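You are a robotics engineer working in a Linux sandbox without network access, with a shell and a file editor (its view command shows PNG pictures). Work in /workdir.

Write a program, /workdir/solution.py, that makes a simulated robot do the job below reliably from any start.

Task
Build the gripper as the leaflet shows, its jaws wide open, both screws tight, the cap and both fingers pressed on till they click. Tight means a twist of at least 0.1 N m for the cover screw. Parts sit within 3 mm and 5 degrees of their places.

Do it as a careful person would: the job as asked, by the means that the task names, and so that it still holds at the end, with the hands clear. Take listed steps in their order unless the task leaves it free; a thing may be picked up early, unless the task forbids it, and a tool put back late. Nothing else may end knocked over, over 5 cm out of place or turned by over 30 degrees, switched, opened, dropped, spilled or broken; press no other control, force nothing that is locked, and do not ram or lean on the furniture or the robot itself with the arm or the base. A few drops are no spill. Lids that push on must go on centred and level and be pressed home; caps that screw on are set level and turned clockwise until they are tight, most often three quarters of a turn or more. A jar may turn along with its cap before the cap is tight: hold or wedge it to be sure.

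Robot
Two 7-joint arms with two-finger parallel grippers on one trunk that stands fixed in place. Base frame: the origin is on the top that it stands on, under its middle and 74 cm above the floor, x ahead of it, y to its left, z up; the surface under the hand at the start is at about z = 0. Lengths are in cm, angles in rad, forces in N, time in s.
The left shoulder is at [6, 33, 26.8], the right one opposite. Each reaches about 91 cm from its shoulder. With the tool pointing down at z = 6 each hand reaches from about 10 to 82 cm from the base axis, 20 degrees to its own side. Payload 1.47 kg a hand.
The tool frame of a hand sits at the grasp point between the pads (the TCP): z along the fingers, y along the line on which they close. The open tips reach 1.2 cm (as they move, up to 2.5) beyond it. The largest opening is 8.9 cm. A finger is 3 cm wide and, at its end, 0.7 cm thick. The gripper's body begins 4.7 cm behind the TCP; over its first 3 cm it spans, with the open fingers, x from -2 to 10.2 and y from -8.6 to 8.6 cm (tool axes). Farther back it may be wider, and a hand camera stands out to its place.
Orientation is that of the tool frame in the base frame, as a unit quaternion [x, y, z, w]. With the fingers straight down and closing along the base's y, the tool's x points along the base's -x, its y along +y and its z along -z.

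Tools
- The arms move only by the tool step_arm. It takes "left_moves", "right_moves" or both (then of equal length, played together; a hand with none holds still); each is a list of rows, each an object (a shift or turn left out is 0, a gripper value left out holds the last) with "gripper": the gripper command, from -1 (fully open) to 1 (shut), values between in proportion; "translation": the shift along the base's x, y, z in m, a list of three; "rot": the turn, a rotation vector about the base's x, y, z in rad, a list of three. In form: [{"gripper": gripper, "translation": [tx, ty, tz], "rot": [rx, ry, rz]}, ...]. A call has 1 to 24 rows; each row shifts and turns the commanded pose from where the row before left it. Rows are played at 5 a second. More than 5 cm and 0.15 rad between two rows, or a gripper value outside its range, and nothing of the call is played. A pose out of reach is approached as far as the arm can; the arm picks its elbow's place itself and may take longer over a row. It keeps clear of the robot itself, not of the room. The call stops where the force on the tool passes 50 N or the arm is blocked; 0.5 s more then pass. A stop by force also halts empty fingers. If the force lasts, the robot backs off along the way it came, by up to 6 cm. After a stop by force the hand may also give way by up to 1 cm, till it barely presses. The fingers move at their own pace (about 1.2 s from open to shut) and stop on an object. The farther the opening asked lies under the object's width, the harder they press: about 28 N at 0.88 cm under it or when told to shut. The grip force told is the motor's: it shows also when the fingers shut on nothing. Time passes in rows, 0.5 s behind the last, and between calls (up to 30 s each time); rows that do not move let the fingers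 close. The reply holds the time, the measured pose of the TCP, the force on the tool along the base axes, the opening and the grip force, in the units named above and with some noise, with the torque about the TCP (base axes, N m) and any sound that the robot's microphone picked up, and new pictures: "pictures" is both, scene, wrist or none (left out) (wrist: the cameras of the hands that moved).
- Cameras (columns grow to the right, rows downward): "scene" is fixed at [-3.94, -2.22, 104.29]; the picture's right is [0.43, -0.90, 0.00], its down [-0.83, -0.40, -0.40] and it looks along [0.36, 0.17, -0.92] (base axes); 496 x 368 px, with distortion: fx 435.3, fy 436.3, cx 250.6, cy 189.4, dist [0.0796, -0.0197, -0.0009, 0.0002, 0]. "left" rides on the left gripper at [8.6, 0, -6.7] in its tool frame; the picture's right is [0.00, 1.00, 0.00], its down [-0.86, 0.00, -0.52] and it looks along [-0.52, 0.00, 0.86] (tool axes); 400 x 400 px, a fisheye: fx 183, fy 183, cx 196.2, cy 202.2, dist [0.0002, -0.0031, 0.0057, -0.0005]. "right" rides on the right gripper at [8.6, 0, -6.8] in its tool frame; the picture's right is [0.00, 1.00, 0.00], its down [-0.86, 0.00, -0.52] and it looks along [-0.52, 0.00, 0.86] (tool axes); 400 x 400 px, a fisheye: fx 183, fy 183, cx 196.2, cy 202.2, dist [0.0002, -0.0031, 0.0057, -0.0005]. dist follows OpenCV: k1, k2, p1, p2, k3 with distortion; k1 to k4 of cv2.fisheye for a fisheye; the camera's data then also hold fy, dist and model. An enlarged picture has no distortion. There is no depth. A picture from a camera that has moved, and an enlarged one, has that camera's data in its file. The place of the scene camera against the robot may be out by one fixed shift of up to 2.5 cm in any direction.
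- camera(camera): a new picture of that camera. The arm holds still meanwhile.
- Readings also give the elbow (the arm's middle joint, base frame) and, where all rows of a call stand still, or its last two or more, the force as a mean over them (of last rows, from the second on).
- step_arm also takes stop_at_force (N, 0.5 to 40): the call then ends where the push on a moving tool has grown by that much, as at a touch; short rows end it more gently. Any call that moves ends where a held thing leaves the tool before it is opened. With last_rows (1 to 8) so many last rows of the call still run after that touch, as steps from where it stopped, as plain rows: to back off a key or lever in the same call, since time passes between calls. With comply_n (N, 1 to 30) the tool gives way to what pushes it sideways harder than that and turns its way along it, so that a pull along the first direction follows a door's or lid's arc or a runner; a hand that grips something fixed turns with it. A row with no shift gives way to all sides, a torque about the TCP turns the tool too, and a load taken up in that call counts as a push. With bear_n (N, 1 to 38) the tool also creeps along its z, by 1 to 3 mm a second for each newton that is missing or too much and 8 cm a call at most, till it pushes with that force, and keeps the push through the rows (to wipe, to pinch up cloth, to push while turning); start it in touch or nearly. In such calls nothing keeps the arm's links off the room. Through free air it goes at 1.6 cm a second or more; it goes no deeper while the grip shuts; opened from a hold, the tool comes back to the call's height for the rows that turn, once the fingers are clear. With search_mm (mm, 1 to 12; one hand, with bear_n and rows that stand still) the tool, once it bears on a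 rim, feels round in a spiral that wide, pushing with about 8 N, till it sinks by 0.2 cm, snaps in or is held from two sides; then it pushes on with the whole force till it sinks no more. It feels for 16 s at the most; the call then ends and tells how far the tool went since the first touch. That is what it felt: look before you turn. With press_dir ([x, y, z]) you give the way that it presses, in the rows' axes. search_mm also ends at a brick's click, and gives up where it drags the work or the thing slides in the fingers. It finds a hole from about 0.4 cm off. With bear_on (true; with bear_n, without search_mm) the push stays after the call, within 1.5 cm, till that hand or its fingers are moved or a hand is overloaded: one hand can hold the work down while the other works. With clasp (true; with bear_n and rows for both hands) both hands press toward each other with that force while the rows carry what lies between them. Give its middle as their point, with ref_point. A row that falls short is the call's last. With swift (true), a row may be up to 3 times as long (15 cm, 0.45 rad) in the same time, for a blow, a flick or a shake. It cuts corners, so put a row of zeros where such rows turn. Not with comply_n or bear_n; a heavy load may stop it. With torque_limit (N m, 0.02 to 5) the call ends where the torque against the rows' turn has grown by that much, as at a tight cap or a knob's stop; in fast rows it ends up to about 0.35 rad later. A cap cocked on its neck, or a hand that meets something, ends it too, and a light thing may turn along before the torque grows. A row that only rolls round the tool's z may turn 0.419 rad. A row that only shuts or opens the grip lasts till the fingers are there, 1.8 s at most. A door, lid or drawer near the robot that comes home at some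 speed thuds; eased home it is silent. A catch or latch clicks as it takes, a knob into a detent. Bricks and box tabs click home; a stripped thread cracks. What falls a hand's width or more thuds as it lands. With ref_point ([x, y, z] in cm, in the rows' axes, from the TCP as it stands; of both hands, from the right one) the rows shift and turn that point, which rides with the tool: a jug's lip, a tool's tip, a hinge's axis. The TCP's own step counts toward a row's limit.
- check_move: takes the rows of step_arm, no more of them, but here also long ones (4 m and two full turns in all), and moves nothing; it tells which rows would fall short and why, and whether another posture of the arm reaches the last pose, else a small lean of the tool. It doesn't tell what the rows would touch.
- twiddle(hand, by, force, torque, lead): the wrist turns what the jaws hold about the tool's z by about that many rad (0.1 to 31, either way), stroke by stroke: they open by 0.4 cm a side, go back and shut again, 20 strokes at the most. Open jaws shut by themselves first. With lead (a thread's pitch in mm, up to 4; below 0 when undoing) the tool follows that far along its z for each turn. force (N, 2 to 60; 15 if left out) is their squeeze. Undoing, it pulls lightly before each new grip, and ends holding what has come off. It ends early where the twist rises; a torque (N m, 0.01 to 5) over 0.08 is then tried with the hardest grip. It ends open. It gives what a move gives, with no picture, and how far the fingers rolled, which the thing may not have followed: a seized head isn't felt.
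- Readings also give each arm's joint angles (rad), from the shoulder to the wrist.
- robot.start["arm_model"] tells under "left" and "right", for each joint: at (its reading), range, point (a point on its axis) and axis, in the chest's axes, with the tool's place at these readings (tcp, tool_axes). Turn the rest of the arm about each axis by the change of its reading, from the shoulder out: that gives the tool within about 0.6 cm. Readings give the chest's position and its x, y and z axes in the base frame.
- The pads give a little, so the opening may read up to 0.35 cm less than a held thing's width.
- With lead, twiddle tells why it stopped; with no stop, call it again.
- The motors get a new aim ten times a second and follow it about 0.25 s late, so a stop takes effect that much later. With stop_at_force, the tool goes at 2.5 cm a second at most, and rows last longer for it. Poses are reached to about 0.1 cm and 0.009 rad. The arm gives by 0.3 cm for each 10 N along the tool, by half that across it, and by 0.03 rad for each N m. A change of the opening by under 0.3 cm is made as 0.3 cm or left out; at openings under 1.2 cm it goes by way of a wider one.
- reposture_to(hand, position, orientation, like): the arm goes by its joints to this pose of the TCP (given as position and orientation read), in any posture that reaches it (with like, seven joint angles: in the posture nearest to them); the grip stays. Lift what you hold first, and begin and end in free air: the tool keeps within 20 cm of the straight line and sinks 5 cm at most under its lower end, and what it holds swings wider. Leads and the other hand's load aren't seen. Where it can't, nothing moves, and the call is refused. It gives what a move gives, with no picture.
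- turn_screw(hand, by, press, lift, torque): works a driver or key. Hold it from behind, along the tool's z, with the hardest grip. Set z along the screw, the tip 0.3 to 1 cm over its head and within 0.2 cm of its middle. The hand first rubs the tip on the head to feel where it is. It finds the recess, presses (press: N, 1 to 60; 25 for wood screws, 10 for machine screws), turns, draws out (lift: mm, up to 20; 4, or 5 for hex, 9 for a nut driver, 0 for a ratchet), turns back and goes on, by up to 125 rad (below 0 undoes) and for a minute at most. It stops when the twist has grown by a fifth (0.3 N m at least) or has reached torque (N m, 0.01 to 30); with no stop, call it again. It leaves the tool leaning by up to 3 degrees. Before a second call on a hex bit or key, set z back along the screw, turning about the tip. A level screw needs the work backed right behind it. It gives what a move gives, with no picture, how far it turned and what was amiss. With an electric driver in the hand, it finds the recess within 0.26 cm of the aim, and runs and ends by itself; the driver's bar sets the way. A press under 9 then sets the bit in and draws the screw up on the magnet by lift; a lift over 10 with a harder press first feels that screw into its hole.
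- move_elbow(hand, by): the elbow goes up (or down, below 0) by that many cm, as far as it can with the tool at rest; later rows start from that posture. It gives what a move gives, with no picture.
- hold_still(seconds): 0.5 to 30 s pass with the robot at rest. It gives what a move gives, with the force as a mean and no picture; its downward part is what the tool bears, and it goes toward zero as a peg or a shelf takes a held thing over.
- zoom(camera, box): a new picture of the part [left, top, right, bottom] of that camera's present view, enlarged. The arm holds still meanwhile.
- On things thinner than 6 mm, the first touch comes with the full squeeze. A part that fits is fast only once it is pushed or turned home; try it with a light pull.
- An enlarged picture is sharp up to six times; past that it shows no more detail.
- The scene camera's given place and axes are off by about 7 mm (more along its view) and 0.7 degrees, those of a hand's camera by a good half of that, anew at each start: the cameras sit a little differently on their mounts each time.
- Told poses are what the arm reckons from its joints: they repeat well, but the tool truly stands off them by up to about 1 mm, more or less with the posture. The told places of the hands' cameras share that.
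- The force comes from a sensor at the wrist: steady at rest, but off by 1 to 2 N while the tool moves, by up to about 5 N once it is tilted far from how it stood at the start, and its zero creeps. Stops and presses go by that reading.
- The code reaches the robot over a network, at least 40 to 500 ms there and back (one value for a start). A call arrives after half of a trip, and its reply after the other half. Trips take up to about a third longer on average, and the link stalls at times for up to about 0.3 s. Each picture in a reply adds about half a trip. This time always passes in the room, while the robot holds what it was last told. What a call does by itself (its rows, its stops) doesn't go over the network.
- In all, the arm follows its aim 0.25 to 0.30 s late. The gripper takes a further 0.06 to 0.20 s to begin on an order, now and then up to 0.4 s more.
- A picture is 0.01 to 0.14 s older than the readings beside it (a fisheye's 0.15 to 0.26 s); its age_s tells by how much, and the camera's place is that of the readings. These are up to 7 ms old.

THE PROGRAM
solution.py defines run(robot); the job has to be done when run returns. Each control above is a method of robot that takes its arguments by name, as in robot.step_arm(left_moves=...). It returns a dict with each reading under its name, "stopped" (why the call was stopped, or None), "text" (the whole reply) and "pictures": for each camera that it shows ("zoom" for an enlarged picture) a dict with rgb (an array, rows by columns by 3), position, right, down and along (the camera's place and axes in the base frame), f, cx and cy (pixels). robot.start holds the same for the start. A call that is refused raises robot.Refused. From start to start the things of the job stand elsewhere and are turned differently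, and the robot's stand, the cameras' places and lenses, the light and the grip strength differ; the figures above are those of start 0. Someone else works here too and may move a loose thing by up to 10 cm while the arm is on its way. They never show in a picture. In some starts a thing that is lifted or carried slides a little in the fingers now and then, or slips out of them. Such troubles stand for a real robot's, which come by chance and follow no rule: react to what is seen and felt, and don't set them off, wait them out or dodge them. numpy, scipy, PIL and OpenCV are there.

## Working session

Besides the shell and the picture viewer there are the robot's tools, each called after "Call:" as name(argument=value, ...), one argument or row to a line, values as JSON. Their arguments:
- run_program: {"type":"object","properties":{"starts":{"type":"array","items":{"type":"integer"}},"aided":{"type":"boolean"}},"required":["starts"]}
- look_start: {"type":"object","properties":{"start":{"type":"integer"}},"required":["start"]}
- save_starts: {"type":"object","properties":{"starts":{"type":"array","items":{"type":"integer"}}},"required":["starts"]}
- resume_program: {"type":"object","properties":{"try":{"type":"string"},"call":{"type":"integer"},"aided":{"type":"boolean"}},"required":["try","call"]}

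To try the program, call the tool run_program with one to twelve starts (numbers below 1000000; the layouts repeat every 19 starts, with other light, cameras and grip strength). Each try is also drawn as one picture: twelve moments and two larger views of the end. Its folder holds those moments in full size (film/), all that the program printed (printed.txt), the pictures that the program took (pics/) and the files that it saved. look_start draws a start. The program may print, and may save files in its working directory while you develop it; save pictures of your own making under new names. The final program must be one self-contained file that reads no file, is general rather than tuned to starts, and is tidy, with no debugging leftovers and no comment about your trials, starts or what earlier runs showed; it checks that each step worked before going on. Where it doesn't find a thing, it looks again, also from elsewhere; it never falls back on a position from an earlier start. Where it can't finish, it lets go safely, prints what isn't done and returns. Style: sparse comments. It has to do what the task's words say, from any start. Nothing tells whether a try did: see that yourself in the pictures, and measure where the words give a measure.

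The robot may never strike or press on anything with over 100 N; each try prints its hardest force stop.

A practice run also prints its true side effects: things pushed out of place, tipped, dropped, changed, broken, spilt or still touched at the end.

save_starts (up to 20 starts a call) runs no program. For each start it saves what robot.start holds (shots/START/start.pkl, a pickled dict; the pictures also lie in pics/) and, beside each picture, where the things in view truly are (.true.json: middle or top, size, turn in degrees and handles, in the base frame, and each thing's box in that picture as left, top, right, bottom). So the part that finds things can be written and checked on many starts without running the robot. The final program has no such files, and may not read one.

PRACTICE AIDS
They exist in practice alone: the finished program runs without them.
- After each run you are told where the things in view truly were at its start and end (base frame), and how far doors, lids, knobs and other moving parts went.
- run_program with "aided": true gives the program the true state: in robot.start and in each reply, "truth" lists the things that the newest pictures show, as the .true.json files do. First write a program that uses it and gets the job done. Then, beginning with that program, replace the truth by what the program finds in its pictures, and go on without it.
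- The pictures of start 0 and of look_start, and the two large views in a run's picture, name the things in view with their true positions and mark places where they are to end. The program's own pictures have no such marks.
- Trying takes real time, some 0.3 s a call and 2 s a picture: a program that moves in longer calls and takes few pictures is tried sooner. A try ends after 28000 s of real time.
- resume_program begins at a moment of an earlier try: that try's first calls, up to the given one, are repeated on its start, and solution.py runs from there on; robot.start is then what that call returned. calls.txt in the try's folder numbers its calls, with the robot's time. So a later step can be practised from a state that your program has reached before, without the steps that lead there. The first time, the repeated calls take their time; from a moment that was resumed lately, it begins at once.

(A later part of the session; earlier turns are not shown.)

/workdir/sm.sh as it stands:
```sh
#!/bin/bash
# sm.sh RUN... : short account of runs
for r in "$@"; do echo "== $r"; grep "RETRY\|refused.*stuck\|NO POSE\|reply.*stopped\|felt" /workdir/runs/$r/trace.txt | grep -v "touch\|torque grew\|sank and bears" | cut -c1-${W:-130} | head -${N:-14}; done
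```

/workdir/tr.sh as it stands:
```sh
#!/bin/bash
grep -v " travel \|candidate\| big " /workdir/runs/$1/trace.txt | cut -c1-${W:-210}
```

Call:
run_program(
  starts=[22,24,26,28,15,16],
)

```text
start 22: the program ran to its end; ended at 2555 s after 1500 calls; force stops 0; side effects: none; picture: runs/027_start22/film.png
truly, at the start (base frame, cm): gripper body middle [28.8, 5.0, 4.4], turned -90.0 degrees; toothed slide middle [21.4, 37.4, 2.6], turned -82.0 degrees; red finger pad middle [39.5, 15.5, 1.6], turned -43.0 degrees; toothed slide middle [39.3, 48.7, 2.4], turned -51.0 degrees; red finger pad middle [36.4, -5.2, 1.6], turned -35.0 degrees; brass pinion middle [40.1, 0.9, 1.3], turned -111.0 degrees; blue slotted cover middle [30.3, -18.5, 1.3], turned -90.0 degrees; flanged bush middle [16.3, -21.5, 0.8], turned -8.0 degrees; gripper finger middle [31.9, 24.9, 1.9], turned 162.0 degrees; gripper finger middle [14.1, 26.5, 1.0], turned -164.0 degrees; yellow shaft cap middle [26.5, -5.4, 0.7], turned -101.0 degrees; cover screw middle [36.0, -13.0, 1.3], turned 45.0 degrees; cover screw middle [19.0, -37.2, 0.4], turned -117.0 degrees; gripper leaflet middle [56.8, 5.1, 13.3], turned -89.0 degrees; cross screwdriver middle [39.3, -21.5, 2.4], turned -90.0 degrees; jaw board middle [29.1, 32.9, 0.5], turned -82.0 degrees
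truly, at the end (base frame, cm): gripper body middle [28.9, 5.0, 4.4], turned -91.0 degrees; toothed slide middle [28.9, 6.8, 6.7], turned -90.0 degrees; red finger pad middle [28.9, 2.0, 10.9], turned 89.0 degrees; toothed slide middle [28.9, 3.4, 6.7], turned 89.0 degrees; red finger pad middle [28.9, 8.2, 10.9], turned -90.0 degrees; brass pinion middle [28.9, 5.0, 6.3], turned -122.0 degrees; blue slotted cover middle [28.9, 5.0, 6.5], turned 89.0 degrees; flanged bush middle [28.9, 5.0, 6.9], turned -116.0 degrees; gripper finger middle [28.9, 9.3, 9.3], turned -90.0 degrees; gripper finger middle [28.9, 0.9, 9.3], turned 89.0 degrees; yellow shaft cap middle [28.9, 5.0, 8.5], turned -125.0 degrees; cover screw middle [28.8, -1.0, 6.5], turned -113.0 degrees; cover screw middle [28.9, 11.0, 6.5], turned 29.0 degrees
The gripper is built.

start 24: the program ran to its end; ended at 1806 s after 1063 calls; force stops 0; side effects: none; picture: runs/027_start24/film.png
truly, at the start (base frame, cm): gripper body middle [30.4, 1.3, 4.4], turned -74.0 degrees; toothed slide middle [29.8, 32.0, 2.6], turned -90.0 degrees; red finger pad middle [32.2, 15.1, 2.5], turned 131.0 degrees; toothed slide middle [41.5, 15.6, 2.6], turned -155.0 degrees; red finger pad middle [46.0, 46.1, 1.6], turned -133.0 degrees; brass pinion middle [48.5, -8.2, 1.3], turned 40.0 degrees; blue slotted cover middle [35.3, -23.5, 1.3], turned -90.0 degrees; flanged bush middle [39.4, -37.0, 1.7], turned -141.0 degrees; gripper finger middle [41.0, 37.9, 1.9], turned -13.0 degrees; gripper finger middle [19.6, 29.6, 1.0], turned 175.0 degrees; yellow shaft cap middle [40.2, -1.1, 0.7], turned -117.0 degrees; cover screw middle [19.2, -4.6, 0.4], turned -158.0 degrees; cover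 screw middle [17.0, -40.7, 0.4], turned -170.0 degrees; gripper leaflet middle [62.6, -0.5, 13.3], turned -89.0 degrees; cross screwdriver middle [44.3, -26.5, 2.4], turned -90.0 degrees; jaw board middle [36.8, 26.5, 0.5], turned -90.0 degrees
truly, at the end (base frame, cm): gripper body middle [30.4, 1.2, 4.4], turned -75.0 degrees; toothed slide middle [30.9, -0.5, 6.7], turned 105.0 degrees; red finger pad middle [29.6, 4.2, 10.9], turned -75.0 degrees; toothed slide middle [30.0, 2.9, 6.7], turned -74.0 degrees; red finger pad middle [31.3, -1.9, 10.9], turned 106.0 degrees; brass pinion middle [30.4, 1.2, 6.3], turned 71.0 degrees; blue slotted cover middle [30.4, 1.2, 6.5], turned 105.0 degrees; flanged bush middle [30.4, 1.2, 6.9], turned 31.0 degrees; gripper finger middle [31.6, -3.0, 9.3], turned 105.0 degrees; gripper finger middle [29.3, 5.4, 9.3], turned -74.0 degrees; yellow shaft cap middle [30.4, 1.2, 8.5], turned -179.0 degrees; cover screw middle [32.0, -4.6, 6.5], turned -77.0 degrees; cover screw middle [28.8, 7.0, 6.5], turned 77.0 degrees
The gripper is built.

start 26: the program ran to its end; ended at 2035 s after 1003 calls; force stops 0; side effects: none; picture: runs/027_start26/film.png
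truly, at the start (base frame, cm): gripper body middle [35.2, 6.4, 4.4], turned -77.0 degrees; toothed slide middle [27.3, 43.4, 2.6], turned -90.0 degrees; red finger pad middle [36.2, 32.2, 2.5], turned -171.0 degrees; toothed slide middle [34.7, 52.1, 2.3], turned 101.0 degrees; red finger pad middle [49.1, 13.1, 1.6], turned -116.0 degrees; brass pinion middle [21.6, -0.4, 1.3], turned -108.0 degrees; blue slotted cover middle [33.4, -13.3, 1.3], turned -89.0 degrees; flanged bush middle [24.8, 18.5, 0.8], turned -21.0 degrees; gripper finger middle [47.5, 19.9, 1.0], turned -62.0 degrees; gripper finger middle [23.7, 9.7, 1.0], turned 33.0 degrees; yellow shaft cap middle [56.1, -25.1, 0.7], turned -60.0 degrees; cover screw middle [26.0, -5.4, 1.3], turned 95.0 degrees; cover screw middle [18.3, -8.0, 0.4], turned 78.0 degrees; gripper leaflet middle [63.1, 8.3, 13.3], turned -90.0 degrees; cross screwdriver middle [42.5, -16.2, 2.4], turned -89.0 degrees; cover board middle [35.0, -16.2, 0.9], turned -89.0 degrees
truly, at the end (base frame, cm): gripper body middle [35.3, 6.5, 4.4], turned -77.0 degrees; toothed slide middle [35.7, 4.8, 6.7], turned 103.0 degrees; red finger pad middle [36.0, 3.4, 11.0], turned 104.0 degrees; toothed slide middle [35.0, 8.1, 6.7], turned -77.0 degrees; red finger pad middle [34.7, 9.4, 10.9], turned -77.0 degrees; brass pinion middle [35.3, 6.5, 6.3], turned -35.0 degrees; blue slotted cover middle [35.3, 6.5, 6.5], turned -77.0 degrees; flanged bush middle [35.3, 6.5, 6.9], turned -128.0 degrees; gripper finger middle [36.3, 2.3, 9.3], turned 103.0 degrees; gripper finger middle [34.4, 10.6, 9.3], turned -77.0 degrees; yellow shaft cap middle [35.3, 6.5, 8.5], turned 62.0 degrees; cover screw middle [36.6, 0.7, 6.5], turned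 -79.0 degrees; cover screw middle [34.0, 12.3, 6.5], turned 76.0 degrees
The gripper is built.

start 28: the program ran to its end; ended at 3653 s after 1634 calls; force stops 0; side effects: none; picture: runs/027_start28/film.png
truly, at the start (base frame, cm): gripper body middle [34.0, 0.3, 4.4], turned -97.0 degrees; toothed slide middle [28.0, 29.2, 2.6], turned -88.0 degrees; red finger pad middle [33.7, 31.2, 2.5], turned 162.0 degrees; toothed slide middle [22.4, 8.1, 1.7], turned 54.0 degrees; red finger pad middle [31.9, -10.1, 1.6], turned -140.0 degrees; brass pinion middle [26.8, -44.6, 1.3], turned -144.0 degrees; blue slotted cover middle [35.3, -23.5, 1.3], turned -90.0 degrees; flanged bush middle [13.2, -14.2, 0.8], turned -165.0 degrees; gripper finger middle [44.9, 7.5, 1.0], turned -92.0 degrees; gripper finger middle [20.4, 33.0, 1.0], turned -95.0 degrees; yellow shaft cap middle [47.6, -7.2, 0.7], turned -61.0 degrees; cover screw middle [26.2, -1.2, 0.4], turned 6.0 degrees; cover screw middle [23.2, -10.6, 0.4], turned -137.0 degrees; jaw board middle [35.2, 24.0, 0.5], turned -88.0 degrees; cross screwdriver middle [44.3, -26.5, 2.4], turned -90.0 degrees; gripper leaflet middle [61.5, 0.4, 13.3], turned -90.0 degrees
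truly, at the end (base frame, cm): gripper body middle [34.1, 0.3, 4.4], turned -97.0 degrees; toothed slide middle [33.8, -1.5, 6.7], turned 83.0 degrees; red finger pad middle [33.7, 31.2, 2.5], turned 162.0 degrees; toothed slide middle [34.3, 2.1, 6.7], turned -97.0 degrees; red finger pad middle [31.9, -10.1, 1.6], turned -140.0 degrees; brass pinion middle [34.1, 0.3, 6.3], turned -98.0 degrees; blue slotted cover middle [34.1, 0.2, 6.5], turned 83.0 degrees; flanged bush middle [34.1, 0.3, 6.9], turned -3.0 degrees; gripper finger middle [44.9, 5.4, 1.0], turned -95.0 degrees; gripper finger middle [19.6, 35.0, 1.0], turned -66.0 degrees; yellow shaft cap middle [34.1, 0.3, 8.5], turned -48.0 degrees; cover screw middle [34.8, 6.2, 6.5], turned 42.0 degrees; cover screw middle [33.3, -5.7, 6.5], turned -102.0 degrees; jaw board middle [35.2, 24.0, 0.5], turned -88.0 degrees; red hose plug middle [14.7, 69.2, 1.6], turned 0.0 degrees; green hose plug middle [10.6, 69.2, 1.6], turned 0.0 degrees
Stopped: no finger found
Not done: 2 x finger not built in; 2 x pad not built in; jaws not seen to be wide open

start 15: the program ran to its end; ended at 1908 s after 1023 calls; force stops 0; side effects: none; picture: runs/027_start15/film.png
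truly, at the start (base frame, cm): gripper body middle [37.6, 12.5, 4.4], turned -77.0 degrees; toothed slide middle [29.8, 42.0, 2.6], turned -90.0 degrees; red finger pad middle [16.7, 43.0, 1.6], turned 100.0 degrees; toothed slide middle [32.6, 25.9, 2.4], turned 92.0 degrees; red finger pad middle [54.9, 38.6, 1.6], turned -1.0 degrees; brass pinion middle [31.2, -36.3, 1.3], turned -128.0 degrees; blue slotted cover middle [35.3, -13.5, 1.3], turned -90.0 degrees; flanged bush middle [19.8, -28.0, 0.8], turned -55.0 degrees; gripper finger middle [40.9, 51.9, 1.0], turned 177.0 degrees; gripper finger middle [25.6, 20.6, 1.0], turned -104.0 degrees; yellow shaft cap middle [23.6, 11.3, 0.7], turned -105.0 degrees; cover screw middle [43.2, -36.2, 0.4], turned -113.0 degrees; cover screw middle [27.7, -7.2, 1.3], turned -79.0 degrees; cross screwdriver middle [44.3, -16.5, 2.4], turned -90.0 degrees; cover board middle [36.8, -16.5, 0.9], turned -90.0 degrees; jaw board middle [36.8, 36.5, 0.5], turned -90.0 degrees
truly, at the end (base frame, cm): gripper body middle [37.7, 12.5, 4.4], turned -77.0 degrees; toothed slide middle [38.1, 10.8, 6.7], turned 103.0 degrees; red finger pad middle [38.4, 9.4, 10.9], turned 103.0 degrees; toothed slide middle [37.3, 14.2, 6.7], turned -77.0 degrees; red finger pad middle [37.0, 15.5, 10.9], turned -77.0 degrees; blue slotted cover middle [37.7, 12.5, 6.5], turned 103.0 degrees; flanged bush middle [37.7, 12.5, 6.9], turned -161.0 degrees; gripper finger middle [38.7, 8.3, 9.3], turned 103.0 degrees; gripper finger middle [36.7, 16.7, 9.3], turned -77.0 degrees; yellow shaft cap middle [37.7, 12.5, 8.5], turned -102.0 degrees; cover screw middle [36.3, 18.4, 6.5], turned 81.0 degrees; cover screw middle [39.0, 6.7, 6.5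], turned -65.0 degrees
The gripper is built.

start 16: the program ran to its end; ended at 2189 s after 1083 calls; force stops 0; side effects: none; picture: runs/027_start16/film.png
truly, at the start (base frame, cm): gripper body middle [26.5, 4.7, 4.4], turned -94.0 degrees; toothed slide middle [24.8, 37.0, 2.6], turned -90.0 degrees; red finger pad middle [44.1, 26.3, 2.5], turned -23.0 degrees; toothed slide middle [32.6, 26.5, 2.6], turned -5.0 degrees; red finger pad middle [34.8, 14.6, 1.6], turned -119.0 degrees; brass pinion middle [19.0, -23.2, 2.2], turned 174.0 degrees; blue slotted cover middle [30.6, -19.8, 1.3], turned -93.0 degrees; flanged bush middle [22.4, -6.0, 0.8], turned -135.0 degrees; gripper finger middle [17.0, 34.1, 1.2], turned 173.0 degrees; gripper finger middle [36.7, 33.4, 1.9], turned -144.0 degrees; yellow shaft cap middle [14.1, -8.4, 0.7], turned 0.0 degrees; cover screw middle [15.2, 2.1, 0.4], turned -159.0 degrees; cover screw middle [20.7, -8.7, 0.4], turned 48.0 degrees; cross screwdriver middle [39.4, -23.2, 2.4], turned -93.0 degrees; gripper leaflet middle [57.9, 5.4, 13.3], turned -90.0 degrees; cover board middle [31.9, -22.8, 0.9], turned -93.0 degrees
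truly, at the end (base frame, cm): gripper body middle [26.5, 4.7, 4.4], turned -95.0 degrees; toothed slide middle [26.4, 2.8, 6.7], turned 85.0 degrees; red finger pad middle [26.8, 7.9, 10.9], turned -95.0 degrees; toothed slide middle [26.7, 6.5, 6.7], turned -95.0 degrees; red finger pad middle [26.3, 1.5, 10.9], turned 85.0 degrees; brass pinion middle [26.5, 4.7, 6.3], turned 13.0 degrees; blue slotted cover middle [26.5, 4.7, 6.5], turned 85.0 degrees; flanged bush middle [26.5, 4.7, 6.9], turned 176.0 degrees; gripper finger middle [26.2, 0.3, 9.3], turned 85.0 degrees; gripper finger middle [26.9, 9.0, 9.3], turned -95.0 degrees; yellow shaft cap middle [26.5, 4.7, 8.5], turned -178.0 degrees; cover screw middle [27.0, 10.7, 6.5], turned 38.0 degrees; cover screw middle [26.0, -1.3, 6.5], turned 71.0 degrees
The gripper is built.
```

```bash
cd /workdir; ./sm.sh 027_start22 027_start24 027_start26 027_start15 027_start16; N=30 ./sm.sh 027_start28; grep "jaws \|verify slide" runs/027*/trace.txt | cut -c1-150
```

```text
== 027_start22
c231 v78 t347 cpu46   reply reposture_to {'stopped': 'stopped (right hand): the held thing left the tool; the commanded pose is no
c231 v78 t347 cpu46 RETRY a thing left the jaws
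c276 v90 t436 cpu49   felt left 0.67 [-0.04 -0.12 -0.67  0.21 -0.1  -0.78] [-0.6 -1.8  6.6]
c286 v94 t466 cpu49   felt left 0.66 [ 0.1   0.16 -0.66  0.42  0.4  -1.95] [ 1.8 -0.7  4.9]
c296 v98 t495 cpu49   felt left 0.65 [ 0.03  0.18 -0.65  0.41 -0.04 -0.45] [-0.5  0.1  6. ]
c300 v100 t499 cpu49 RETRY the cover does not go in
c311 v101 t519 cpu49 RETRY a thing left the jaws
c400 v122 t676 cpu77 RETRY the screw has moved
c438 v127 t744 cpu89 RETRY the screw had to be laid down first
c511 v144 t853 cpu95 NO POSE left 0 0
c511 v144 t853 cpu95 NO POSE left 0 0
c511 v144 t853 cpu95 NO POSE left 0 0
c920 v257 t1647 cpu141 RETRY no grip on the bush
c973 v272 t1727 cpu147   felt left 0.62 [-0.05 -0.06 -0.62 -0.1  -0.35 -0.  ] [ 0.5 -0.9  1.7]
== 027_start24
c100 v42 t158 cpu35 RETRY no grip on the slide
c364 v135 t525 cpu66 RETRY the screw has moved
c429 v152 t623 cpu75 RETRY the screw had to be laid down first
c780 v238 t1370 cpu118   felt left -0.01 [ 0.03  0.02  0.01 -0.35  0.4  -0.  ] [1.6 2.3 6.8]
c852 v257 t1474 cpu128 RETRY the finger had to be laid down first
== 027_start26
c218 v72 t424 cpu54   felt left -0.12 [-0.02  0.05  0.12 -0.39  0.41 -0.25] [3.6 2.2 6. ]
c674 v190 t1444 cpu109   felt left 0.05 [ 0.01 -0.04 -0.05  0.07  0.25  0.  ] [-0.5  0.2  0. ]
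c811 v222 t1692 cpu123 RETRY the finger had to be laid down first
c836 v227 t1738 cpu129 RETRY the finger had to be laid down first
c861 v232 t1781 cpu133 RETRY the finger had to be laid down first
== 027_start15
c134 v54 t223 cpu39 RETRY the slide has moved
c323 v111 t529 cpu68 RETRY the screw has moved
c333 v115 t546 cpu73 RETRY the screw has moved
c343 v119 t564 cpu79 RETRY the screw has moved
c353 v123 t584 cpu87 RETRY the screw has moved
c380 v128 t633 cpu94 RETRY the screw had to be laid down first
== 027_start16
c197 v72 t379 cpu44   felt left -0.10 [ 0.01 -0.02  0.1  -0.14 -0.05  0.98] [2.2 2.  2. ]
c272 v91 t519 cpu58 RETRY the screw had to be laid down first
c693 v192 t1495 cpu109   felt left 0.03 [ 0.02 -0.02 -0.03 -0.09  0.08 -0.  ] [-0.4  0.4  0. ]
c806 v222 t1702 cpu121 refused left [-0.29 -0.44  0.58  2.89  0.03  1.31  2.79] stuck [-0.16 -0.08  0.09  0.01  0.08  0.01 -0.27]
c809 v222 t1706 cpu121 refused left [-0.35 -0.46  0.65  2.89  0.05  1.31  2.76] stuck [-0.1  -0.07  0.02  0.01  0.05  0.01 -0.25]
c819 v223 t1723 cpu122 RETRY fell short
c843 v227 t1768 cpu125 RETRY fell short
c865 v231 t1809 cpu128 RETRY fell short
c887 v235 t1850 cpu131 RETRY fell short
c908 v239 t1890 cpu134 RETRY fell short
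c932 v243 t1935 cpu137 RETRY fell short
== 027_start28
c255 v84 t395 cpu48   felt left -0.02 [ 0.01  0.06  0.02 -0.32  0.2  -0.72] [-0.3  5.4  4.2]
c691 v188 t1247 cpu101   reply reposture_to {'stopped': 'stopped (left hand): the held thing left the tool; the commanded pose is 
c691 v188 t1247 cpu101 RETRY a thing left the jaws
c733 v195 t1321 cpu110 RETRY the bush had to be laid down first
c755 v199 t1361 cpu121 RETRY no clear way
c895 v231 t1572 cpu138   reply step_arm {'stopped': 'stopped in row 4 (left hand): the held thing left the tool; the commanded pos
c895 v231 t1572 cpu138 RETRY a thing left the jaws
c920 v235 t1610 cpu140   reply step_arm {'stopped': 'stopped in row 4 (left hand): the held thing left the tool; the commanded pos
c920 v235 t1610 cpu140 RETRY a thing left the jaws
c922 v235 t1615 cpu143 NO POSE left 153 8
c922 v235 t1615 cpu146 NO POSE left 91 8
c922 v235 t1615 cpu150 NO POSE left 151 8
c922 v235 t1615 cpu153 NO POSE left 102 8
c922 v235 t1615 cpu156 NO POSE left 9 8
c940 v247 t1644 cpu159 NO POSE left 2 4
c940 v247 t1644 cpu162 NO POSE left 2 4
c940 v247 t1644 cpu164 NO POSE left 2 4
c940 v247 t1644 cpu167 NO POSE left 2 4
c940 v247 t1644 cpu170 NO POSE left 9 8
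c940 v247 t1644 cpu175 NO POSE left 215 8
c940 v247 t1644 cpu179 NO POSE left 199 8
c940 v247 t1644 cpu182 NO POSE left 199 8
c940 v247 t1644 cpu185 NO POSE left 48 8
c940 v247 t1644 cpu188 NO POSE left 58 8
c940 v247 t1644 cpu192 NO POSE left 58 8
c940 v247 t1644 cpu195 NO POSE left 9 8
c946 v250 t1681 cpu200 NO POSE left 9 8
c954 v253 t1697 cpu206 NO POSE left 9 8
c963 v256 t1715 cpu212 NO POSE left 9 8
c981 v268 t1733 cpu215 NO POSE left 2 4
runs/027_start15/trace.txt:c123 v50 t202 cpu35 verify slide [ 0.01  0.03  0.04  0.34 -0.04 -0.22] 0.88 0.85 body [ 37.64  12.33   0.06 103.57   0.1 ]
runs/027_start15/trace.txt:c192 v71 t312 cpu48 verify slide [-0.01  0.02  0.05 -0.1  -0.03  0.05] 0.80 0.74 body [ 37.68  12.35   0.07 103.46   0.13]
runs/027_start15/trace.txt:c1018 v284 t1901 cpu169 jaws [np.float64(-0.07872810443253808), np.float64(0.034492497975929126)]
runs/027_start16/trace.txt:c119 v50 t221 cpu34 verify slide [-0.05  0.01 -0.01  0.48 -0.2   0.21] 0.83 0.81 body [26.49  4.74  0.11 85.55  0.2 ]
runs/027_start16/trace.txt:c157 v62 t282 cpu37 verify slide [-0.   -0.04 -0.01  0.05 -0.11 -0.3 ] 0.80 0.77 body [26.45  4.78  0.07 85.52  0.17]
runs/027_start16/trace.txt:c1071 v283 t2182 cpu153 jaws [np.float64(-0.03154395914735364), np.float64(-0.013854160767035495)]
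runs/027_start22/trace.txt:c121 v50 t181 cpu35 verify slide [-0.06  0.02 -0.01  0.58  0.14  0.03] 0.86 0.85 body [28.72  5.12 -0.04 89.78  0.3 ]
runs/027_start22/trace.txt:c164 v62 t239 cpu38 verify slide [-0.03  0.04  0.02  0.28 -0.09 -0.1 ] 0.84 0.80 body [28.77  5.06  0.06 89.88  0.3 ]
runs/027_start22/trace.txt:c1475 v407 t2523 cpu250 jaws [np.float64(0.22321451667240577), np.float64(0.19101888331739492)]
runs/027_start22/trace.txt:c1489 v410 t2549 cpu252 jaws [np.float64(0.18303262411716137), np.float64(0.02241994676996839)]
runs/027_start24/trace.txt:c145 v57 t218 cpu41 verify slide [-0.01  0.    0.03  0.3  -0.18  0.33] 0.85 0.83 body [ 30.51   1.19   0.11 106.1    0.22]
runs/027_start24/trace.txt:c193 v71 t285 cpu46 verify slide [ 0.02  0.04 -0.    0.68  0.01  0.24] 0.89 0.88 body [ 30.53   1.22   0.09 105.9    0.27]
runs/027_start24/trace.txt:c1060 v313 t1801 cpu149 jaws [np.float64(0.050101902562210476), np.float64(-0.01819075422985872)]
runs/027_start26/trace.txt:c125 v50 t229 cpu40 verify slide [ 0.03 -0.01  0.05 -0.28  0.13 -0.07] 0.83 0.77 body [ 35.17   6.31   0.04 103.66   0.03]
runs/027_start26/trace.txt:c175 v62 t321 cpu48 verify slide [ 0.01  0.03  0.05  0.11 -0.03  0.12] 0.80 0.77 body [ 35.17   6.28   0.06 103.61   0.11]
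runs/027_start26/trace.txt:c1001 v272 t2028 cpu151 jaws [np.float64(0.08264044335709109), np.float64(0.11421271030044267)]
runs/027_start28/trace.txt:c127 v50 t185 cpu34 verify slide [-0.   -0.03  0.04 -0.2   0.14  0.08] 0.81 0.78 body [34.22  0.18  0.16 83.19  0.08]
runs/027_start28/trace.txt:c175 v62 t250 cpu38 verify slide [-0.01 -0.02  0.04 -0.15 -0.1  -0.13] 0.83 0.81 body [34.17  0.15  0.17 83.16  0.04]
```

```bash
cd /workdir; for r in runs/026* runs/027*; do echo "== $r"; awk '/closed .* cover/{f=1} f&&/descent|felt|verify|RETRY|held/{print} /verify cover/{f=0}' $r/trace.txt | grep -v reply | cut -d' ' -f1,5- | cut -c1-125; done
```

```text
== runs/026_start11
c231 RETRY a thing left the jaws
== runs/026_start13
c227 held 1 [ 0.04 -0.01 -0.04  0.36 -0.16  0.15] 0.90 85.51 1
c238   descent left 0.09 [ 0.03 -0.   -0.09 -0.06 -0.23  0.19] [-0.1 -0.1 -0.2]
c243 verify cover [0.   0.03 0.04 0.04 0.03 0.13] 0.90 0.89 body [37.55 16.69  0.05 83.4   0.29]
== runs/026_start3
c253 held 1 [ 0.01 -0.01  0.05  0.24 -0.18  0.1 ] 0.88 85.36 1
c265   descent left 0.12 [ 0.02  0.04 -0.12 -0.06  0.09  0.13] [ 0.3 -0.2 -1.8]
c270 verify cover [-0.    0.03  0.02  0.07  0.14 -0.12] 0.87 0.84 body [28.9   4.97  0.04 90.04  0.23]
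== runs/026_start5
c219 held 1 [-0.01  0.01 -0.01 -0.17 -0.26  0.06] 0.87 85.51 1
c230   descent left 0.06 [ 0.02  0.01 -0.06  0.04 -0.05 -0.1 ] [-0.2 -0.7 -0.4]
c235 verify cover [-0.   -0.02  0.04  0.2   0.26  0.18] 0.87 0.85 body [ 30.32   1.22   0.03 105.78   0.2 ]
== runs/026_start7
== runs/026_start9
c233 held 1 [-0.13  0.03 -0.08  0.16 -0.22 -0.04] 0.90 85.21 1
c244   descent left 0.07 [ 0.01  0.01 -0.07  0.2   0.22  0.1 ] [-0.1  0.3 -0.6]
c249 verify cover [-0.03 -0.01  0.04  0.25  0.15 -0.11] 0.87 0.86 body [34.07  0.23  0.02 83.32  0.21]
== runs/027_start15
c256 held 1 [ 0.1  -0.01 -0.    0.13 -0.21  0.06] 0.85 85.66 1
c267   descent left 0.11 [ 0.01 -0.04 -0.11 -0.1   0.12 -0.01] [-0.8 -0.6  1.8]
c272 verify cover [ 0.   -0.    0.03  0.25  0.02 -0.15] 0.89 0.88 body [ 37.64  12.52   0.01 103.62   0.22]
== runs/027_start16
c227 held 1 [-0.11 -0.08 -0.02  0.2  -0.12  0.51] 0.90 85.51 1
c238   descent left 0.04 [ 0.    0.03 -0.04 -0.07  0.31 -0.02] [-1.  -1.3  0.8]
c243 verify cover [ 0.01 -0.    0.02  0.26 -0.12 -0.09] 0.88 0.87 body [26.5   4.64  0.06 85.59  0.18]
== runs/027_start22
c231 RETRY a thing left the jaws
c265 held 1 [-0.17  0.1  -0.07 -0.28  0.01  0.12] 0.86 85.21 1
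c275   descent left 0.72 [-0.05  0.02 -0.72  0.05  0.06  0.19] [-0.4 -0.2  1. ]
c276   felt left 0.67 [-0.04 -0.12 -0.67  0.21 -0.1  -0.78] [-0.6 -1.8  6.6]
c285   descent left 0.75 [-0.01 -0.01 -0.75  0.25  0.24 -0.16] [-0.6 -0.4  0.6]
c286   felt left 0.66 [ 0.1   0.16 -0.66  0.42  0.4  -1.95] [ 1.8 -0.7  4.9]
c295   descent left 0.69 [ 0.07 -0.03 -0.69  0.08 -0.36  0.2 ] [-0.6 -0.2  1.6]
c296   felt left 0.65 [ 0.03  0.18 -0.65  0.41 -0.04 -0.45] [-0.5  0.1  6. ]
c300 RETRY the cover does not go in
c308 held 1 [ 0.11  0.07  0.48 -0.02 -0.5  -0.01] 0.88 85.66 1
c311 RETRY a thing left the jaws
c343 held 1 [ 0.13  0.09 -0.08 -0.37  0.28  0.18] 0.89 66.46 1
c346 held 1 [ 0.05 -0.01  0.13 -0.07 -0.18 -0.2 ] 0.90 69.61 1
c369 held 1 [ 0.1   0.01  0.07 -0.26 -0.17  0.19] 0.89 85.51 1
c380   descent left 0.05 [ 0.03 -0.02 -0.05 -0.11  0.22 -0.2 ] [ 0.1 -0.2 -0.6]
c385 verify cover [-0.02  0.01  0.06  0.39  0.06  0.16] 0.87 0.86 body [28.85  4.98 -0.01 89.57  0.32]
== runs/027_start24
c260 held 1 [ 0.03 -0.03  0.06 -0.22 -0.21 -0.28] 0.91 84.91 1
c271   descent left 0.05 [ 0.04 -0.   -0.05 -0.17  0.25 -0.05] [-0.1  0.1 -1.5]
c276 verify cover [ 0.    0.04  0.01  0.03  0.04 -0.06] 0.90 0.90 body [ 30.42   1.25   0.06 106.13   0.26]
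== runs/027_start26
c246 held 1 [ 0.03 -0.06 -0.05  0.1  -0.   -0.27] 0.89 85.36 1
c257   descent left 0.05 [ 0.01 -0.01 -0.05  0.13  0.19  0.09] [ 0.4 -0.2 -1.6]
c262 verify cover [ 0.03 -0.01  0.05  0.36  0.15 -0.08] 0.89 0.87 body [ 35.31   6.37   0.02 103.48   0.33]
== runs/027_start28
c244 held 1 [-0.2   0.04 -0.06 -0.04 -0.27 -0.15] 0.90 85.81 1
c254   descent left 0.58 [ 0.01 -0.   -0.58 -0.07  0.26  0.25] [-0.3 -0.5 -1.7]
c255   felt left -0.02 [ 0.01  0.06  0.02 -0.32  0.2  -0.72] [-0.3  5.4  4.2]
c260 verify cover [-0.02 -0.    0.04  0.04 -0.04  0.15] 0.88 0.85 body [34.    0.35 -0.01 83.84  0.19]
```

```bash
cd /workdir; cat fits.py | head -30; W=150 ./tr.sh 027_start22 | awk '{n=substr($1,2)+0} n>=231 && n<=312' | grep -v "  body \|reply" | cut -d' ' -f1,2,5- | head -60; S=1 C=4 N=4 python3 fits.py runs/027_start22 stuck 0 400
```

```text
# fits.py rundir [name|-] [first view] [last view] : overlays of saved fits
from dev import *
import sys
d=sys.argv[1]; name=sys.argv[2] if len(sys.argv)>2 else '-'; lo=int(sys.argv[3]) if len(sys.argv)>3 else 0; hi=int(sys.argv[4]) if len(sys.argv)>4 else 9999
K={k.name:k for k in list(globals().values()) if isinstance(k,Kind)}
f=open(d+'/fits.pkl','rb'); ims=[]
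sc=float(os.environ.get('S',1.25))
while True:
    try: r=pickle.load(f)
    except EOFError: break
    if name!='-' and r['name'] not in name.split(','): continue
    for n,drift in r['views']:
        if lo<=n<=hi:
            v=loadview(d,n); v.drift=drift
            im=draw(v,[] if os.environ.get('RAW') else [(K[k].shape,T) for m in r['models'] for k,T in m],sc,r=int(os.environ.get('R',11)))
            cv2.putText(im,'%d %s %s'%(n,r['name'],v.hand),(3,16),0,0.55,(0,255,255),1,cv2.LINE_AA); ims.append(im)
print(len(ims))
mont(ims[:int(os.environ.get('N',12))],'v/a.png',int(os.environ.get('C',4)),1)
c231 v78 RETRY a thing left the jaws
c233 v78 checkpoint cover_233
c250 v83 identify cover 0.82/130.9 0.82/131.0
c250 v83 inspect left cover 3 [ 39.82   6.27  -0.14 100.89   0.13] True [ 39.82   6.27  -0.14 100.89   0.07] low -0.15 0.82 0.87
c250 v83 pick left cover cost 3.83 grasp [ -0.     0.     2.32 180.   180.  ] tool [ 39.82   6.27   2.18 100.89 179.93]
c253 v84 last look [-0.04 -0.06  0.01 -0.17 -0.01 -0.08] 0.83 88.66
c255 v84 down [ 0.06  0.02  0.03 -0.07  0.28  0.23] [-0.2  0.2  0.7]
c257 v84 closed left cover gap 5.80 width 5.80 [-0.3 -0.4  2. ]
c265 v85 held 1 [-0.17  0.1  -0.07 -0.28  0.01  0.12] 0.86 85.21 1
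c266 v86 compare [-0.    0.01  0.    0.24  0.19 -0.06] 0.82 0.82 78.91
c270 v88   along [76.44 76.56 76.3   2.05  9.73 -5.74  9.16]
c270 v88 compare [ 0.   -0.    0.    0.01  0.    0.  ] 0.84 0.83 149.56
c273 v90 compare [-0.   -0.03 -0.02 -0.02  0.06  0.04] 0.85 0.85 144.76
c275 v90   descent left 0.72 [-0.05  0.02 -0.72  0.05  0.06  0.19] [-0.4 -0.2  1. ]
c276 v90   felt left 0.67 [-0.04 -0.12 -0.67  0.21 -0.1  -0.78] [-0.6 -1.8  6.6]
c283 v94 compare [-0.04 -0.03 -0.04 -0.28 -0.3  -0.03] 0.84 0.84 145.96
c285 v94   descent left 0.75 [-0.01 -0.01 -0.75  0.25  0.24 -0.16] [-0.6 -0.4  0.6]
c286 v94   felt left 0.66 [ 0.1   0.16 -0.66  0.42  0.4  -1.95] [ 1.8 -0.7  4.9]
c293 v98 compare [ 0.01  0.   -0.04 -0.14 -0.67  0.05] 0.84 0.83 145.96
c295 v98   descent left 0.69 [ 0.07 -0.03 -0.69  0.08 -0.36  0.2 ] [-0.6 -0.2  1.6]
c296 v98   felt left 0.65 [ 0.03  0.18 -0.65  0.41 -0.04 -0.45] [-0.5  0.1  6. ]
c300 v100 RETRY the cover does not go in
c308 v101 held 1 [ 0.11  0.07  0.48 -0.02 -0.5  -0.01] 0.88 85.66 1
c311 v101 RETRY a thing left the jaws
c311 v101 checkpoint cover_311
10
```

View /workdir/v/a.png

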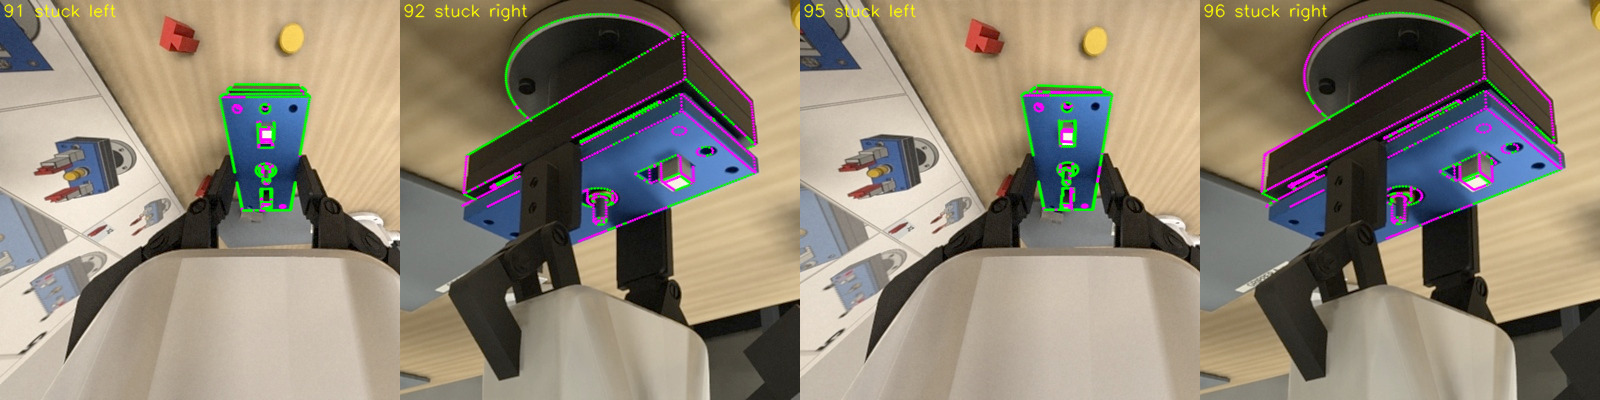

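```bash
cd /workdir; rng() { W=${W:-170} ./tr.sh $1 | awk -v a=$2 -v b=$3 '{n=substr($1,2)+0} n>=a && n<=b' | grep -v "  body \|along\|compare\|checkpoint" | cut -d' ' -f1,2,5-; }; declare -f rng > rng.sh; rng 027_start28 870 923; echo; rng 027_start15 300 385; echo; rng 027_start16 795 845
```

```text
c870 v227 verify cap [-0.02  0.    0.04  0.38 -0.33 -0.  ] 0.75 0.73 body [34.07  0.34  0.06 82.95  0.19]
c882 v230 identify finger 0.76/51.0 0.76/51.0 0.58/26.3 0.54/22.5 0.54/23.2 0.31/-2.9
c882 v230 inspect left finger 3 [45.07  9.65  1.1  74.45 89.81] True [45.07  9.65  1.1  73.26 89.92] low 0.10 0.76 0.75
c882 v230 pick left finger cost 2.24 grasp [  2.15  -0.     4.6   -0.   135.  ] tool [ 44.89   5.05   3.26  87.62 135.08]
c889 v231 last look [ 0.03  0.01 -0.02  0.04  0.    0.  ] 0.80 23.21
c891 v231 down [-0.05  0.01 -0.02 -0.07  0.07  0.03] [-0.7 -0.9  1. ]
c893 v231 closed left finger gap 1.80 width 1.80 [-0.8 -0.7  1.5]
c895 v231   reply step_arm {'stopped': 'stopped in row 4 (left hand): the held thing left the tool; the commanded pose is now the measured one'}
c895 v231 RETRY a thing left the jaws
c907 v234 identify finger 0.76/50.2 0.76/50.2 0.60/25.8 0.54/22.5 0.57/23.6 0.25/-8.3
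c907 v234 inspect left finger 3 [  20.77   35.18    1.07 -153.96   90.21] True [  20.77   35.18    1.06 -149.14   90.06] low 0.06 0.76 0.82
c907 v234 pick left finger cost 4.70 grasp [  2.56  -0.     2.97  -0.   150.  ] tool [ 20.48  32.21   3.62  84.7  119.94]
c914 v235 last look [-0.04 -0.07  0.01 -0.04  0.   -0.1 ] 0.78 23.21
c916 v235 down [ 0.02 -0.02 -0.03  0.09 -0.11  0.19] [-0.8 -1.1  1.1]
c918 v235 closed left finger gap 2.01 width 2.00 [-0.5 -1.1  1.4]
c920 v235   reply step_arm {'stopped': 'stopped in row 4 (left hand): the held thing left the tool; the commanded pose is now the measured one'}
c920 v235 RETRY a thing left the jaws
c922 v235 NO POSE left 153 8
c922 v235 NO POSE left 91 8
c922 v235 NO POSE left 151 8
c922 v235 NO POSE left 102 8
c922 v235 NO POSE left 9 8

c305 v105   descent left 0.00 [-0.02  0.02 -0.    0.02  0.17 -0.  ] [-0.1  0.2 -0.6]
c310 v107 verify screw [-0.02  0.05 -0.14  0.48  0.28 -0.  ] 0.75 0.73 body [ 37.61  12.46   0.   103.85   0.26]
c320 v110 identify screw 0.56/6.7 0.56/6.8 0.21/-2.5 0.56/6.9
c320 v110 inspect right screw 3 [ 42.91 -36.91   0.22  64.92  75.02] True [ 42.9  -36.92   0.25  66.66  76.41] low -0.00 0.56 0.68
c320 v110 pick right screw cost 2.05 grasp [ -2.12   0.     1.93 180.   105.  ] tool [  43.45  -35.66    2.76 -113.35  178.59]
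c323 v111 last look [-0.02 -0.    0.    0.01 -0.   -0.21] 0.44 8.71
c323 v111 RETRY the screw has moved
c330 v114 identify screw 0.53/5.5 0.53/5.5 0.27/-1.6 0.53/5.5
c330 v114 inspect right screw 3 [ 42.91 -36.92   0.23  73.59  76.03] True [ 42.91 -36.93   0.24  66.99  76.48] low -0.01 0.53 0.69
c330 v114 pick right screw cost 2.09 grasp [ -2.12   0.     1.93  -0.   105.  ] tool [ 43.45 -35.66   2.75  66.99 178.52]
c333 v115 last look [-0.05  0.01 -0.    0.01  0.   -0.95] 0.45 10.06
c333 v115 RETRY the screw has moved
c340 v118 identify screw 0.43/2.8 0.50/4.8 0.27/-1.6 0.49/4.5
c340 v118 inspect right screw 3 [ 42.9  -36.89   0.18  80.31  74.72] True [ 42.89 -36.91   0.21  66.02  76.44] low -0.04 0.49 0.67
c340 v118 pick right screw cost 2.89 grasp [ -2.12   0.     1.93 180.   105.  ] tool [  43.45  -35.65    2.73 -113.98  178.56]
c343 v119 last look [ 0.04 -0.06 -0.    0.    0.   -0.88] 0.44 8.76
c343 v119 RETRY the screw has moved
c350 v122 identify screw 0.52/5.2 0.52/5.1 0.26/-1.7 0.52/5.3
c350 v122 inspect right screw 3 [ 42.91 -36.92   0.23  95.77  75.88] True [ 42.91 -36.93   0.24  66.8   76.48] low -0.01 0.52 0.70
c350 v122 pick right screw cost 2.89 grasp [ -2.12   0.     1.93  -0.   105.  ] tool [ 43.45 -35.66   2.75  66.8  178.52]
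c353 v123 last look [-0.02  0.   -0.    0.01 -0.   -0.47] 0.44 10.06
c353 v123 RETRY the screw has moved
c360 v126 identify screw 0.50/4.7 0.51/4.9 0.26/-1.6 0.42/2.6
c360 v126 inspect right screw 3 [ 42.89 -36.91   0.18  55.07  74.75] True [ 42.88 -36.92   0.21  65.8   76.43] low -0.04 0.49 0.67
c360 v126 pick right screw cost 3.38 grasp [-2.19  0.    2.46 -0.   90.  ] tool [  43.65  -35.21    2.92 -114.2   166.43]
c363 v127 last look [-0.02  0.03  0.    0.01 -0.01  0.18] 0.54 9.41
c365 v127 down [ 0.01 -0.02  0.04  0.11 -0.05  0.09] [-0.2  0.1 -0.2]
c367 v127 closed right screw gap 1.08 width 1.09 [-0.3  0.1 -0.1]
c375 v128 held 1 [ 0.04  0.01 -0.02 -0.06 -0.74 -0.22] 0.55 6.76 36
c380 v128 RETRY the screw had to be laid down first

c799 v222 identify finger 0.79/51.5 0.80/51.5 0.64/28.5 0.60/28.9 0.60/24.5 0.32/-0.7 0.79/51.5
c799 v222 inspect left finger 3 [ 14.96  35.33   1.07 149.36  85.35] False [ 14.96  35.33   1.07 149.36  85.35] low 0.07 0.79 0.74
c799 v222 pick left finger cost 2.99 grasp [  1.93  -0.     3.03  -0.   135.  ] tool [ 17.47  33.97   3.24 151.34 139.65]
c806 v222 refused left [-0.29 -0.44  0.58  2.89  0.03  1.31  2.79] stuck [-0.16 -0.08  0.09  0.01  0.08  0.01 -0.27]
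c809 v222 refused left [-0.35 -0.46  0.65  2.89  0.05  1.31  2.76] stuck [-0.1  -0.07  0.02  0.01  0.05  0.01 -0.25]
c817 v222 refused left [-0.13  0.33  0.45  2.52  2.87 -1.05  0.08] glided [-0.   -0.02 -0.   -0.    0.01 -0.02 -0.01]
c818 v223 last look [ 0.05  0.04  0.   -0.01 -0.01 -0.04] 0.81 22.31
c819 v223 RETRY fell short
c832 v226 identify finger 0.72/45.0 0.72/45.0 0.54/20.1 0.47/14.9 0.36/3.1 0.27/-6.7 0.55/25.8
c832 v226 inspect left finger 3 [ 14.96  35.32   1.05 148.15  85.27] False [ 14.96  35.32   1.05 148.15  85.27] low 0.05 0.72 0.77
c832 v226 pick left finger cost 3.15 grasp [  2.13  -0.     3.22  -0.   150.  ] tool [ 17.63  33.88   3.44 151.06 124.72]
c841 v226 refused left [-0.19  0.63  0.56  2.38  2.77 -1.25  0.27] glided [ 0.03 -0.01 -0.03 -0.    0.01 -0.   -0.02]
c842 v227 last look [ 0.03  0.04 -0.01 -0.04 -0.07  0.03] 0.78 26.71
c843 v227 RETRY fell short
```

```bash
cd /workdir; . rng.sh; rp() { awk -v a=$2 -v b=$3 '/^== c/{n=substr($2,2)+0} n>=a && n<=b' runs/$1/replies.txt | grep -v "^chest\|torque\|elbow\|orientation\|^time\|allow a turn\|^$" | cut -c1-${W:-220}; }; declare -f rp >> rng.sh; rp 027_start16 819 819; rp 027_start16 843 843;  rp 027_start16 805 806; rp 027_start28 893 895;  rp 027_start28 920 922; S=1 C=4 N=8 python3 fits.py runs/027_start15 inspect,last 108 115
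```

```text
== c819 step_arm {'left_moves': "4 x {'translation': [0.0001, 0.0001, -0.0095], 'rot': [0.0, 0.0, -0.0002]}"}
left_position: [17.61, 34.06, 10.08]
left_wrist_force: [0.1, -0.8, 0.3]
left_finger_gap: 3.07
left_finger_force: 0.1
left_joint angles: [-0.131, 0.309, 0.447, 2.517, 2.88, -1.072, 0.065]
left hand out of reach, approached as far as the arm can: row 1 (row 1: the arm would meet the robot's body; short by 1.0 cm and 0.0 rad)
right_position: [32.23, -65.8, 44.95]
right_wrist_force: [-0.2, 0.6, -0.4]
right_finger_gap: 3.28
right_finger_force: 0.1
right_joint angles: [-0.899, -0.113, 0.003, 1.524, -0.002, 1.733, 0.003]
== c843 step_arm {'left_moves': "4 x {'translation': [0.0001, 0.0001, -0.0095], 'rot': [-0.0002, -0.0003, 0.0001]}"}
left_position: [17.69, 33.92, 9.61]
left_wrist_force: [0.1, -0.7, 0.4]
left_finger_gap: 3.07
left_finger_force: 0.1
left_joint angles: [-0.161, 0.62, 0.531, 2.381, 2.784, -1.251, 0.248]
left hand out of reach, approached as far as the arm can: row 1 (row 1: the arm would meet the robot's body; short by 1.0 cm and 0.0 rad)
right_position: [32.23, -65.8, 44.95]
right_wrist_force: [-0.1, 0.9, -0.3]
right_finger_gap: 3.28
right_finger_force: 0.0
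right_joint angles: [-0.899, -0.113, 0.003, 1.524, -0.002, 1.733, 0.003]
== c805 step_arm {'left_moves': "2 x {'translation': [-0.0014, -0.0031, -0.0026], 'rot': [0.0753, -0.0044, 0.0495]}"}
left_position: [17.79, 34.59, 9.73]
left_wrist_force: [-0.1, -0.4, 0.3]
left_finger_gap: 3.07
left_finger_force: 0.0
left_joint angles: [-0.445, -0.531, 0.665, 2.896, 0.098, 1.321, 2.485]
right_position: [32.23, -65.8, 44.96]
right_wrist_force: [-0.2, 0.5, -0.4]
right_finger_gap: 3.28
right_finger_force: 0.1
right_joint angles: [-0.899, -0.113, 0.005, 1.524, -0.002, 1.733, 0.003]
== c806 step_arm {'left_moves': "2 x {'translation': [-0.0017, -0.0033, -0.0026], 'rot': [0.075, -0.0127, 0.0455]}"}
left_position: [17.77, 34.5, 9.67]
left_wrist_force: [-0.1, -0.5, 0.2]
left_finger_gap: 3.07
left_finger_force: 0.1
left_joint angles: [-0.449, -0.527, 0.675, 2.896, 0.101, 1.319, 2.513]
left hand out of reach, approached as far as the arm can: row 1 (row 1: the arm would meet the robot's body; short by 0.3 cm and 0.07 rad)
right_position: [32.23, -65.8, 44.95]
right_wrist_force: [-0.2, 0.6, -0.3]
right_finger_gap: 3.28
right_finger_force: 0.0
right_joint angles: [-0.899, -0.113, 0.005, 1.524, -0.002, 1.733, 0.003]
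== c893 step_arm {'left_moves': '2 x {}'}
left_position: [44.87, 5.07, 3.21]
left_wrist_force: [-0.8, -0.7, 1.5]
left_mean force: [-0.71, -0.7, 1.28]
left_finger_gap: 1.8
left_finger_force: 27.9
left_joint angles: [0.951, 0.756, -0.112, 1.621, -0.443, 1.396, 2.597]
right_position: [32.2, -65.77, 44.98]
right_wrist_force: [0.4, -0.3, 0.0]
right_mean force: [0.42, -0.29, -0.01]
right_finger_gap: 3.26
right_finger_force: 0.0
right_joint angles: [-0.866, -0.12, -0.026, 1.531, -0.005, 1.728, 1.506]
== c894 step_arm {'left_moves': "3 x {'translation': [0.0002, 0.0, 0.0021], 'rot': [0.0004, -0.0004, -0.0001]}"}
left_position: [44.97, 5.08, 3.86]
left_wrist_force: [-0.9, -0.7, 0.7]
left_finger_gap: 1.8
left_finger_force: 27.8
left_joint angles: [0.951, 0.745, -0.113, 1.621, -0.442, 1.405, 2.59]
right_position: [32.2, -65.77, 44.98]
right_wrist_force: [0.4, -0.3, -0.1]
right_finger_gap: 3.26
right_finger_force: 0.0
right_joint angles: [-0.866, -0.12, -0.026, 1.531, -0.005, 1.728, 1.506]
== c895 step_arm {'left_moves': "4 x {'translation': [0.0, 0.0, 0.0135], 'rot': [0.0, 0.0, 0.0]}"}
left_position: [44.95, 5.06, 9.29]
left_wrist_force: [-1.0, -0.5, 0.8]
left_finger_gap: 0.0
left_finger_force: 19.2
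left_joint angles: [0.962, 0.648, -0.12, 1.618, -0.442, 1.497, 2.548]
right_position: [32.2, -65.77, 44.98]
right_wrist_force: [0.5, -0.4, 0.0]
right_finger_gap: 3.26
right_finger_force: 0.0
right_joint angles: [-0.866, -0.12, -0.026, 1.531, -0.005, 1.728, 1.506]
stopped in row 4 (left hand): the held thing left the tool; the commanded pose is now the measured one
== c920 step_arm {'left_moves': "4 x {'translation': [0.0, 0.0, 0.0135], 'rot': [0.0, 0.0, 0.0]}"}
left_position: [20.38, 32.23, 9.66]
left_wrist_force: [-0.7, -0.7, 1.1]
left_finger_gap: 0.0
left_finger_force: 14.7
left_joint angles: [1.005, 0.534, 0.134, 2.578, 2.571, -1.11, 0.04]
right_position: [32.22, -65.76, 44.97]
right_wrist_force: [0.2, -0.3, 0.0]
right_finger_gap: 3.26
right_finger_force: 0.1
right_joint angles: [-0.866, -0.12, -0.026, 1.531, -0.005, 1.728, 1.506]
stopped in row 4 (left hand): the held thing left the tool; the commanded pose is now the measured one
== c921 step_arm {'left_moves': '8 x {}'}
left_position: [20.39, 32.22, 9.65]
left_wrist_force: [-0.5, -0.7, 1.1]
left_mean force: [-0.65, -0.89, 1.19]
left_finger_gap: 0.0
left_finger_force: 22.4
left_joint angles: [1.007, 0.536, 0.134, 2.578, 2.571, -1.11, 0.04]
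right_position: [32.22, -65.76, 44.97]
right_wrist_force: [0.3, -0.3, 0.0]
right_mean force: [0.31, -0.3, 0.02]
right_finger_gap: 3.26
right_finger_force: 0.0
right_joint angles: [-0.866, -0.12, -0.026, 1.531, -0.005, 1.728, 1.506]
== c922 step_arm {'left_moves': "1 x {'gripper': -1.0}"}
left_position: [20.39, 32.23, 9.63]
left_wrist_force: [-0.6, -0.9, 1.2]
left_mean force: [-0.64, -0.94, 1.2]
left_finger_gap: 8.84
left_finger_force: 0.0
left_joint angles: [1.007, 0.536, 0.134, 2.578, 2.571, -1.11, 0.04]
right_position: [32.22, -65.76, 44.97]
right_wrist_force: [0.3, -0.3, 0.0]
right_mean force: [0.34, -0.29, 0.03]
right_finger_gap: 3.26
right_finger_force: 0.1
right_joint angles: [-0.866, -0.12, -0.026, 1.531, -0.005, 1.728, 1.506]
8
```

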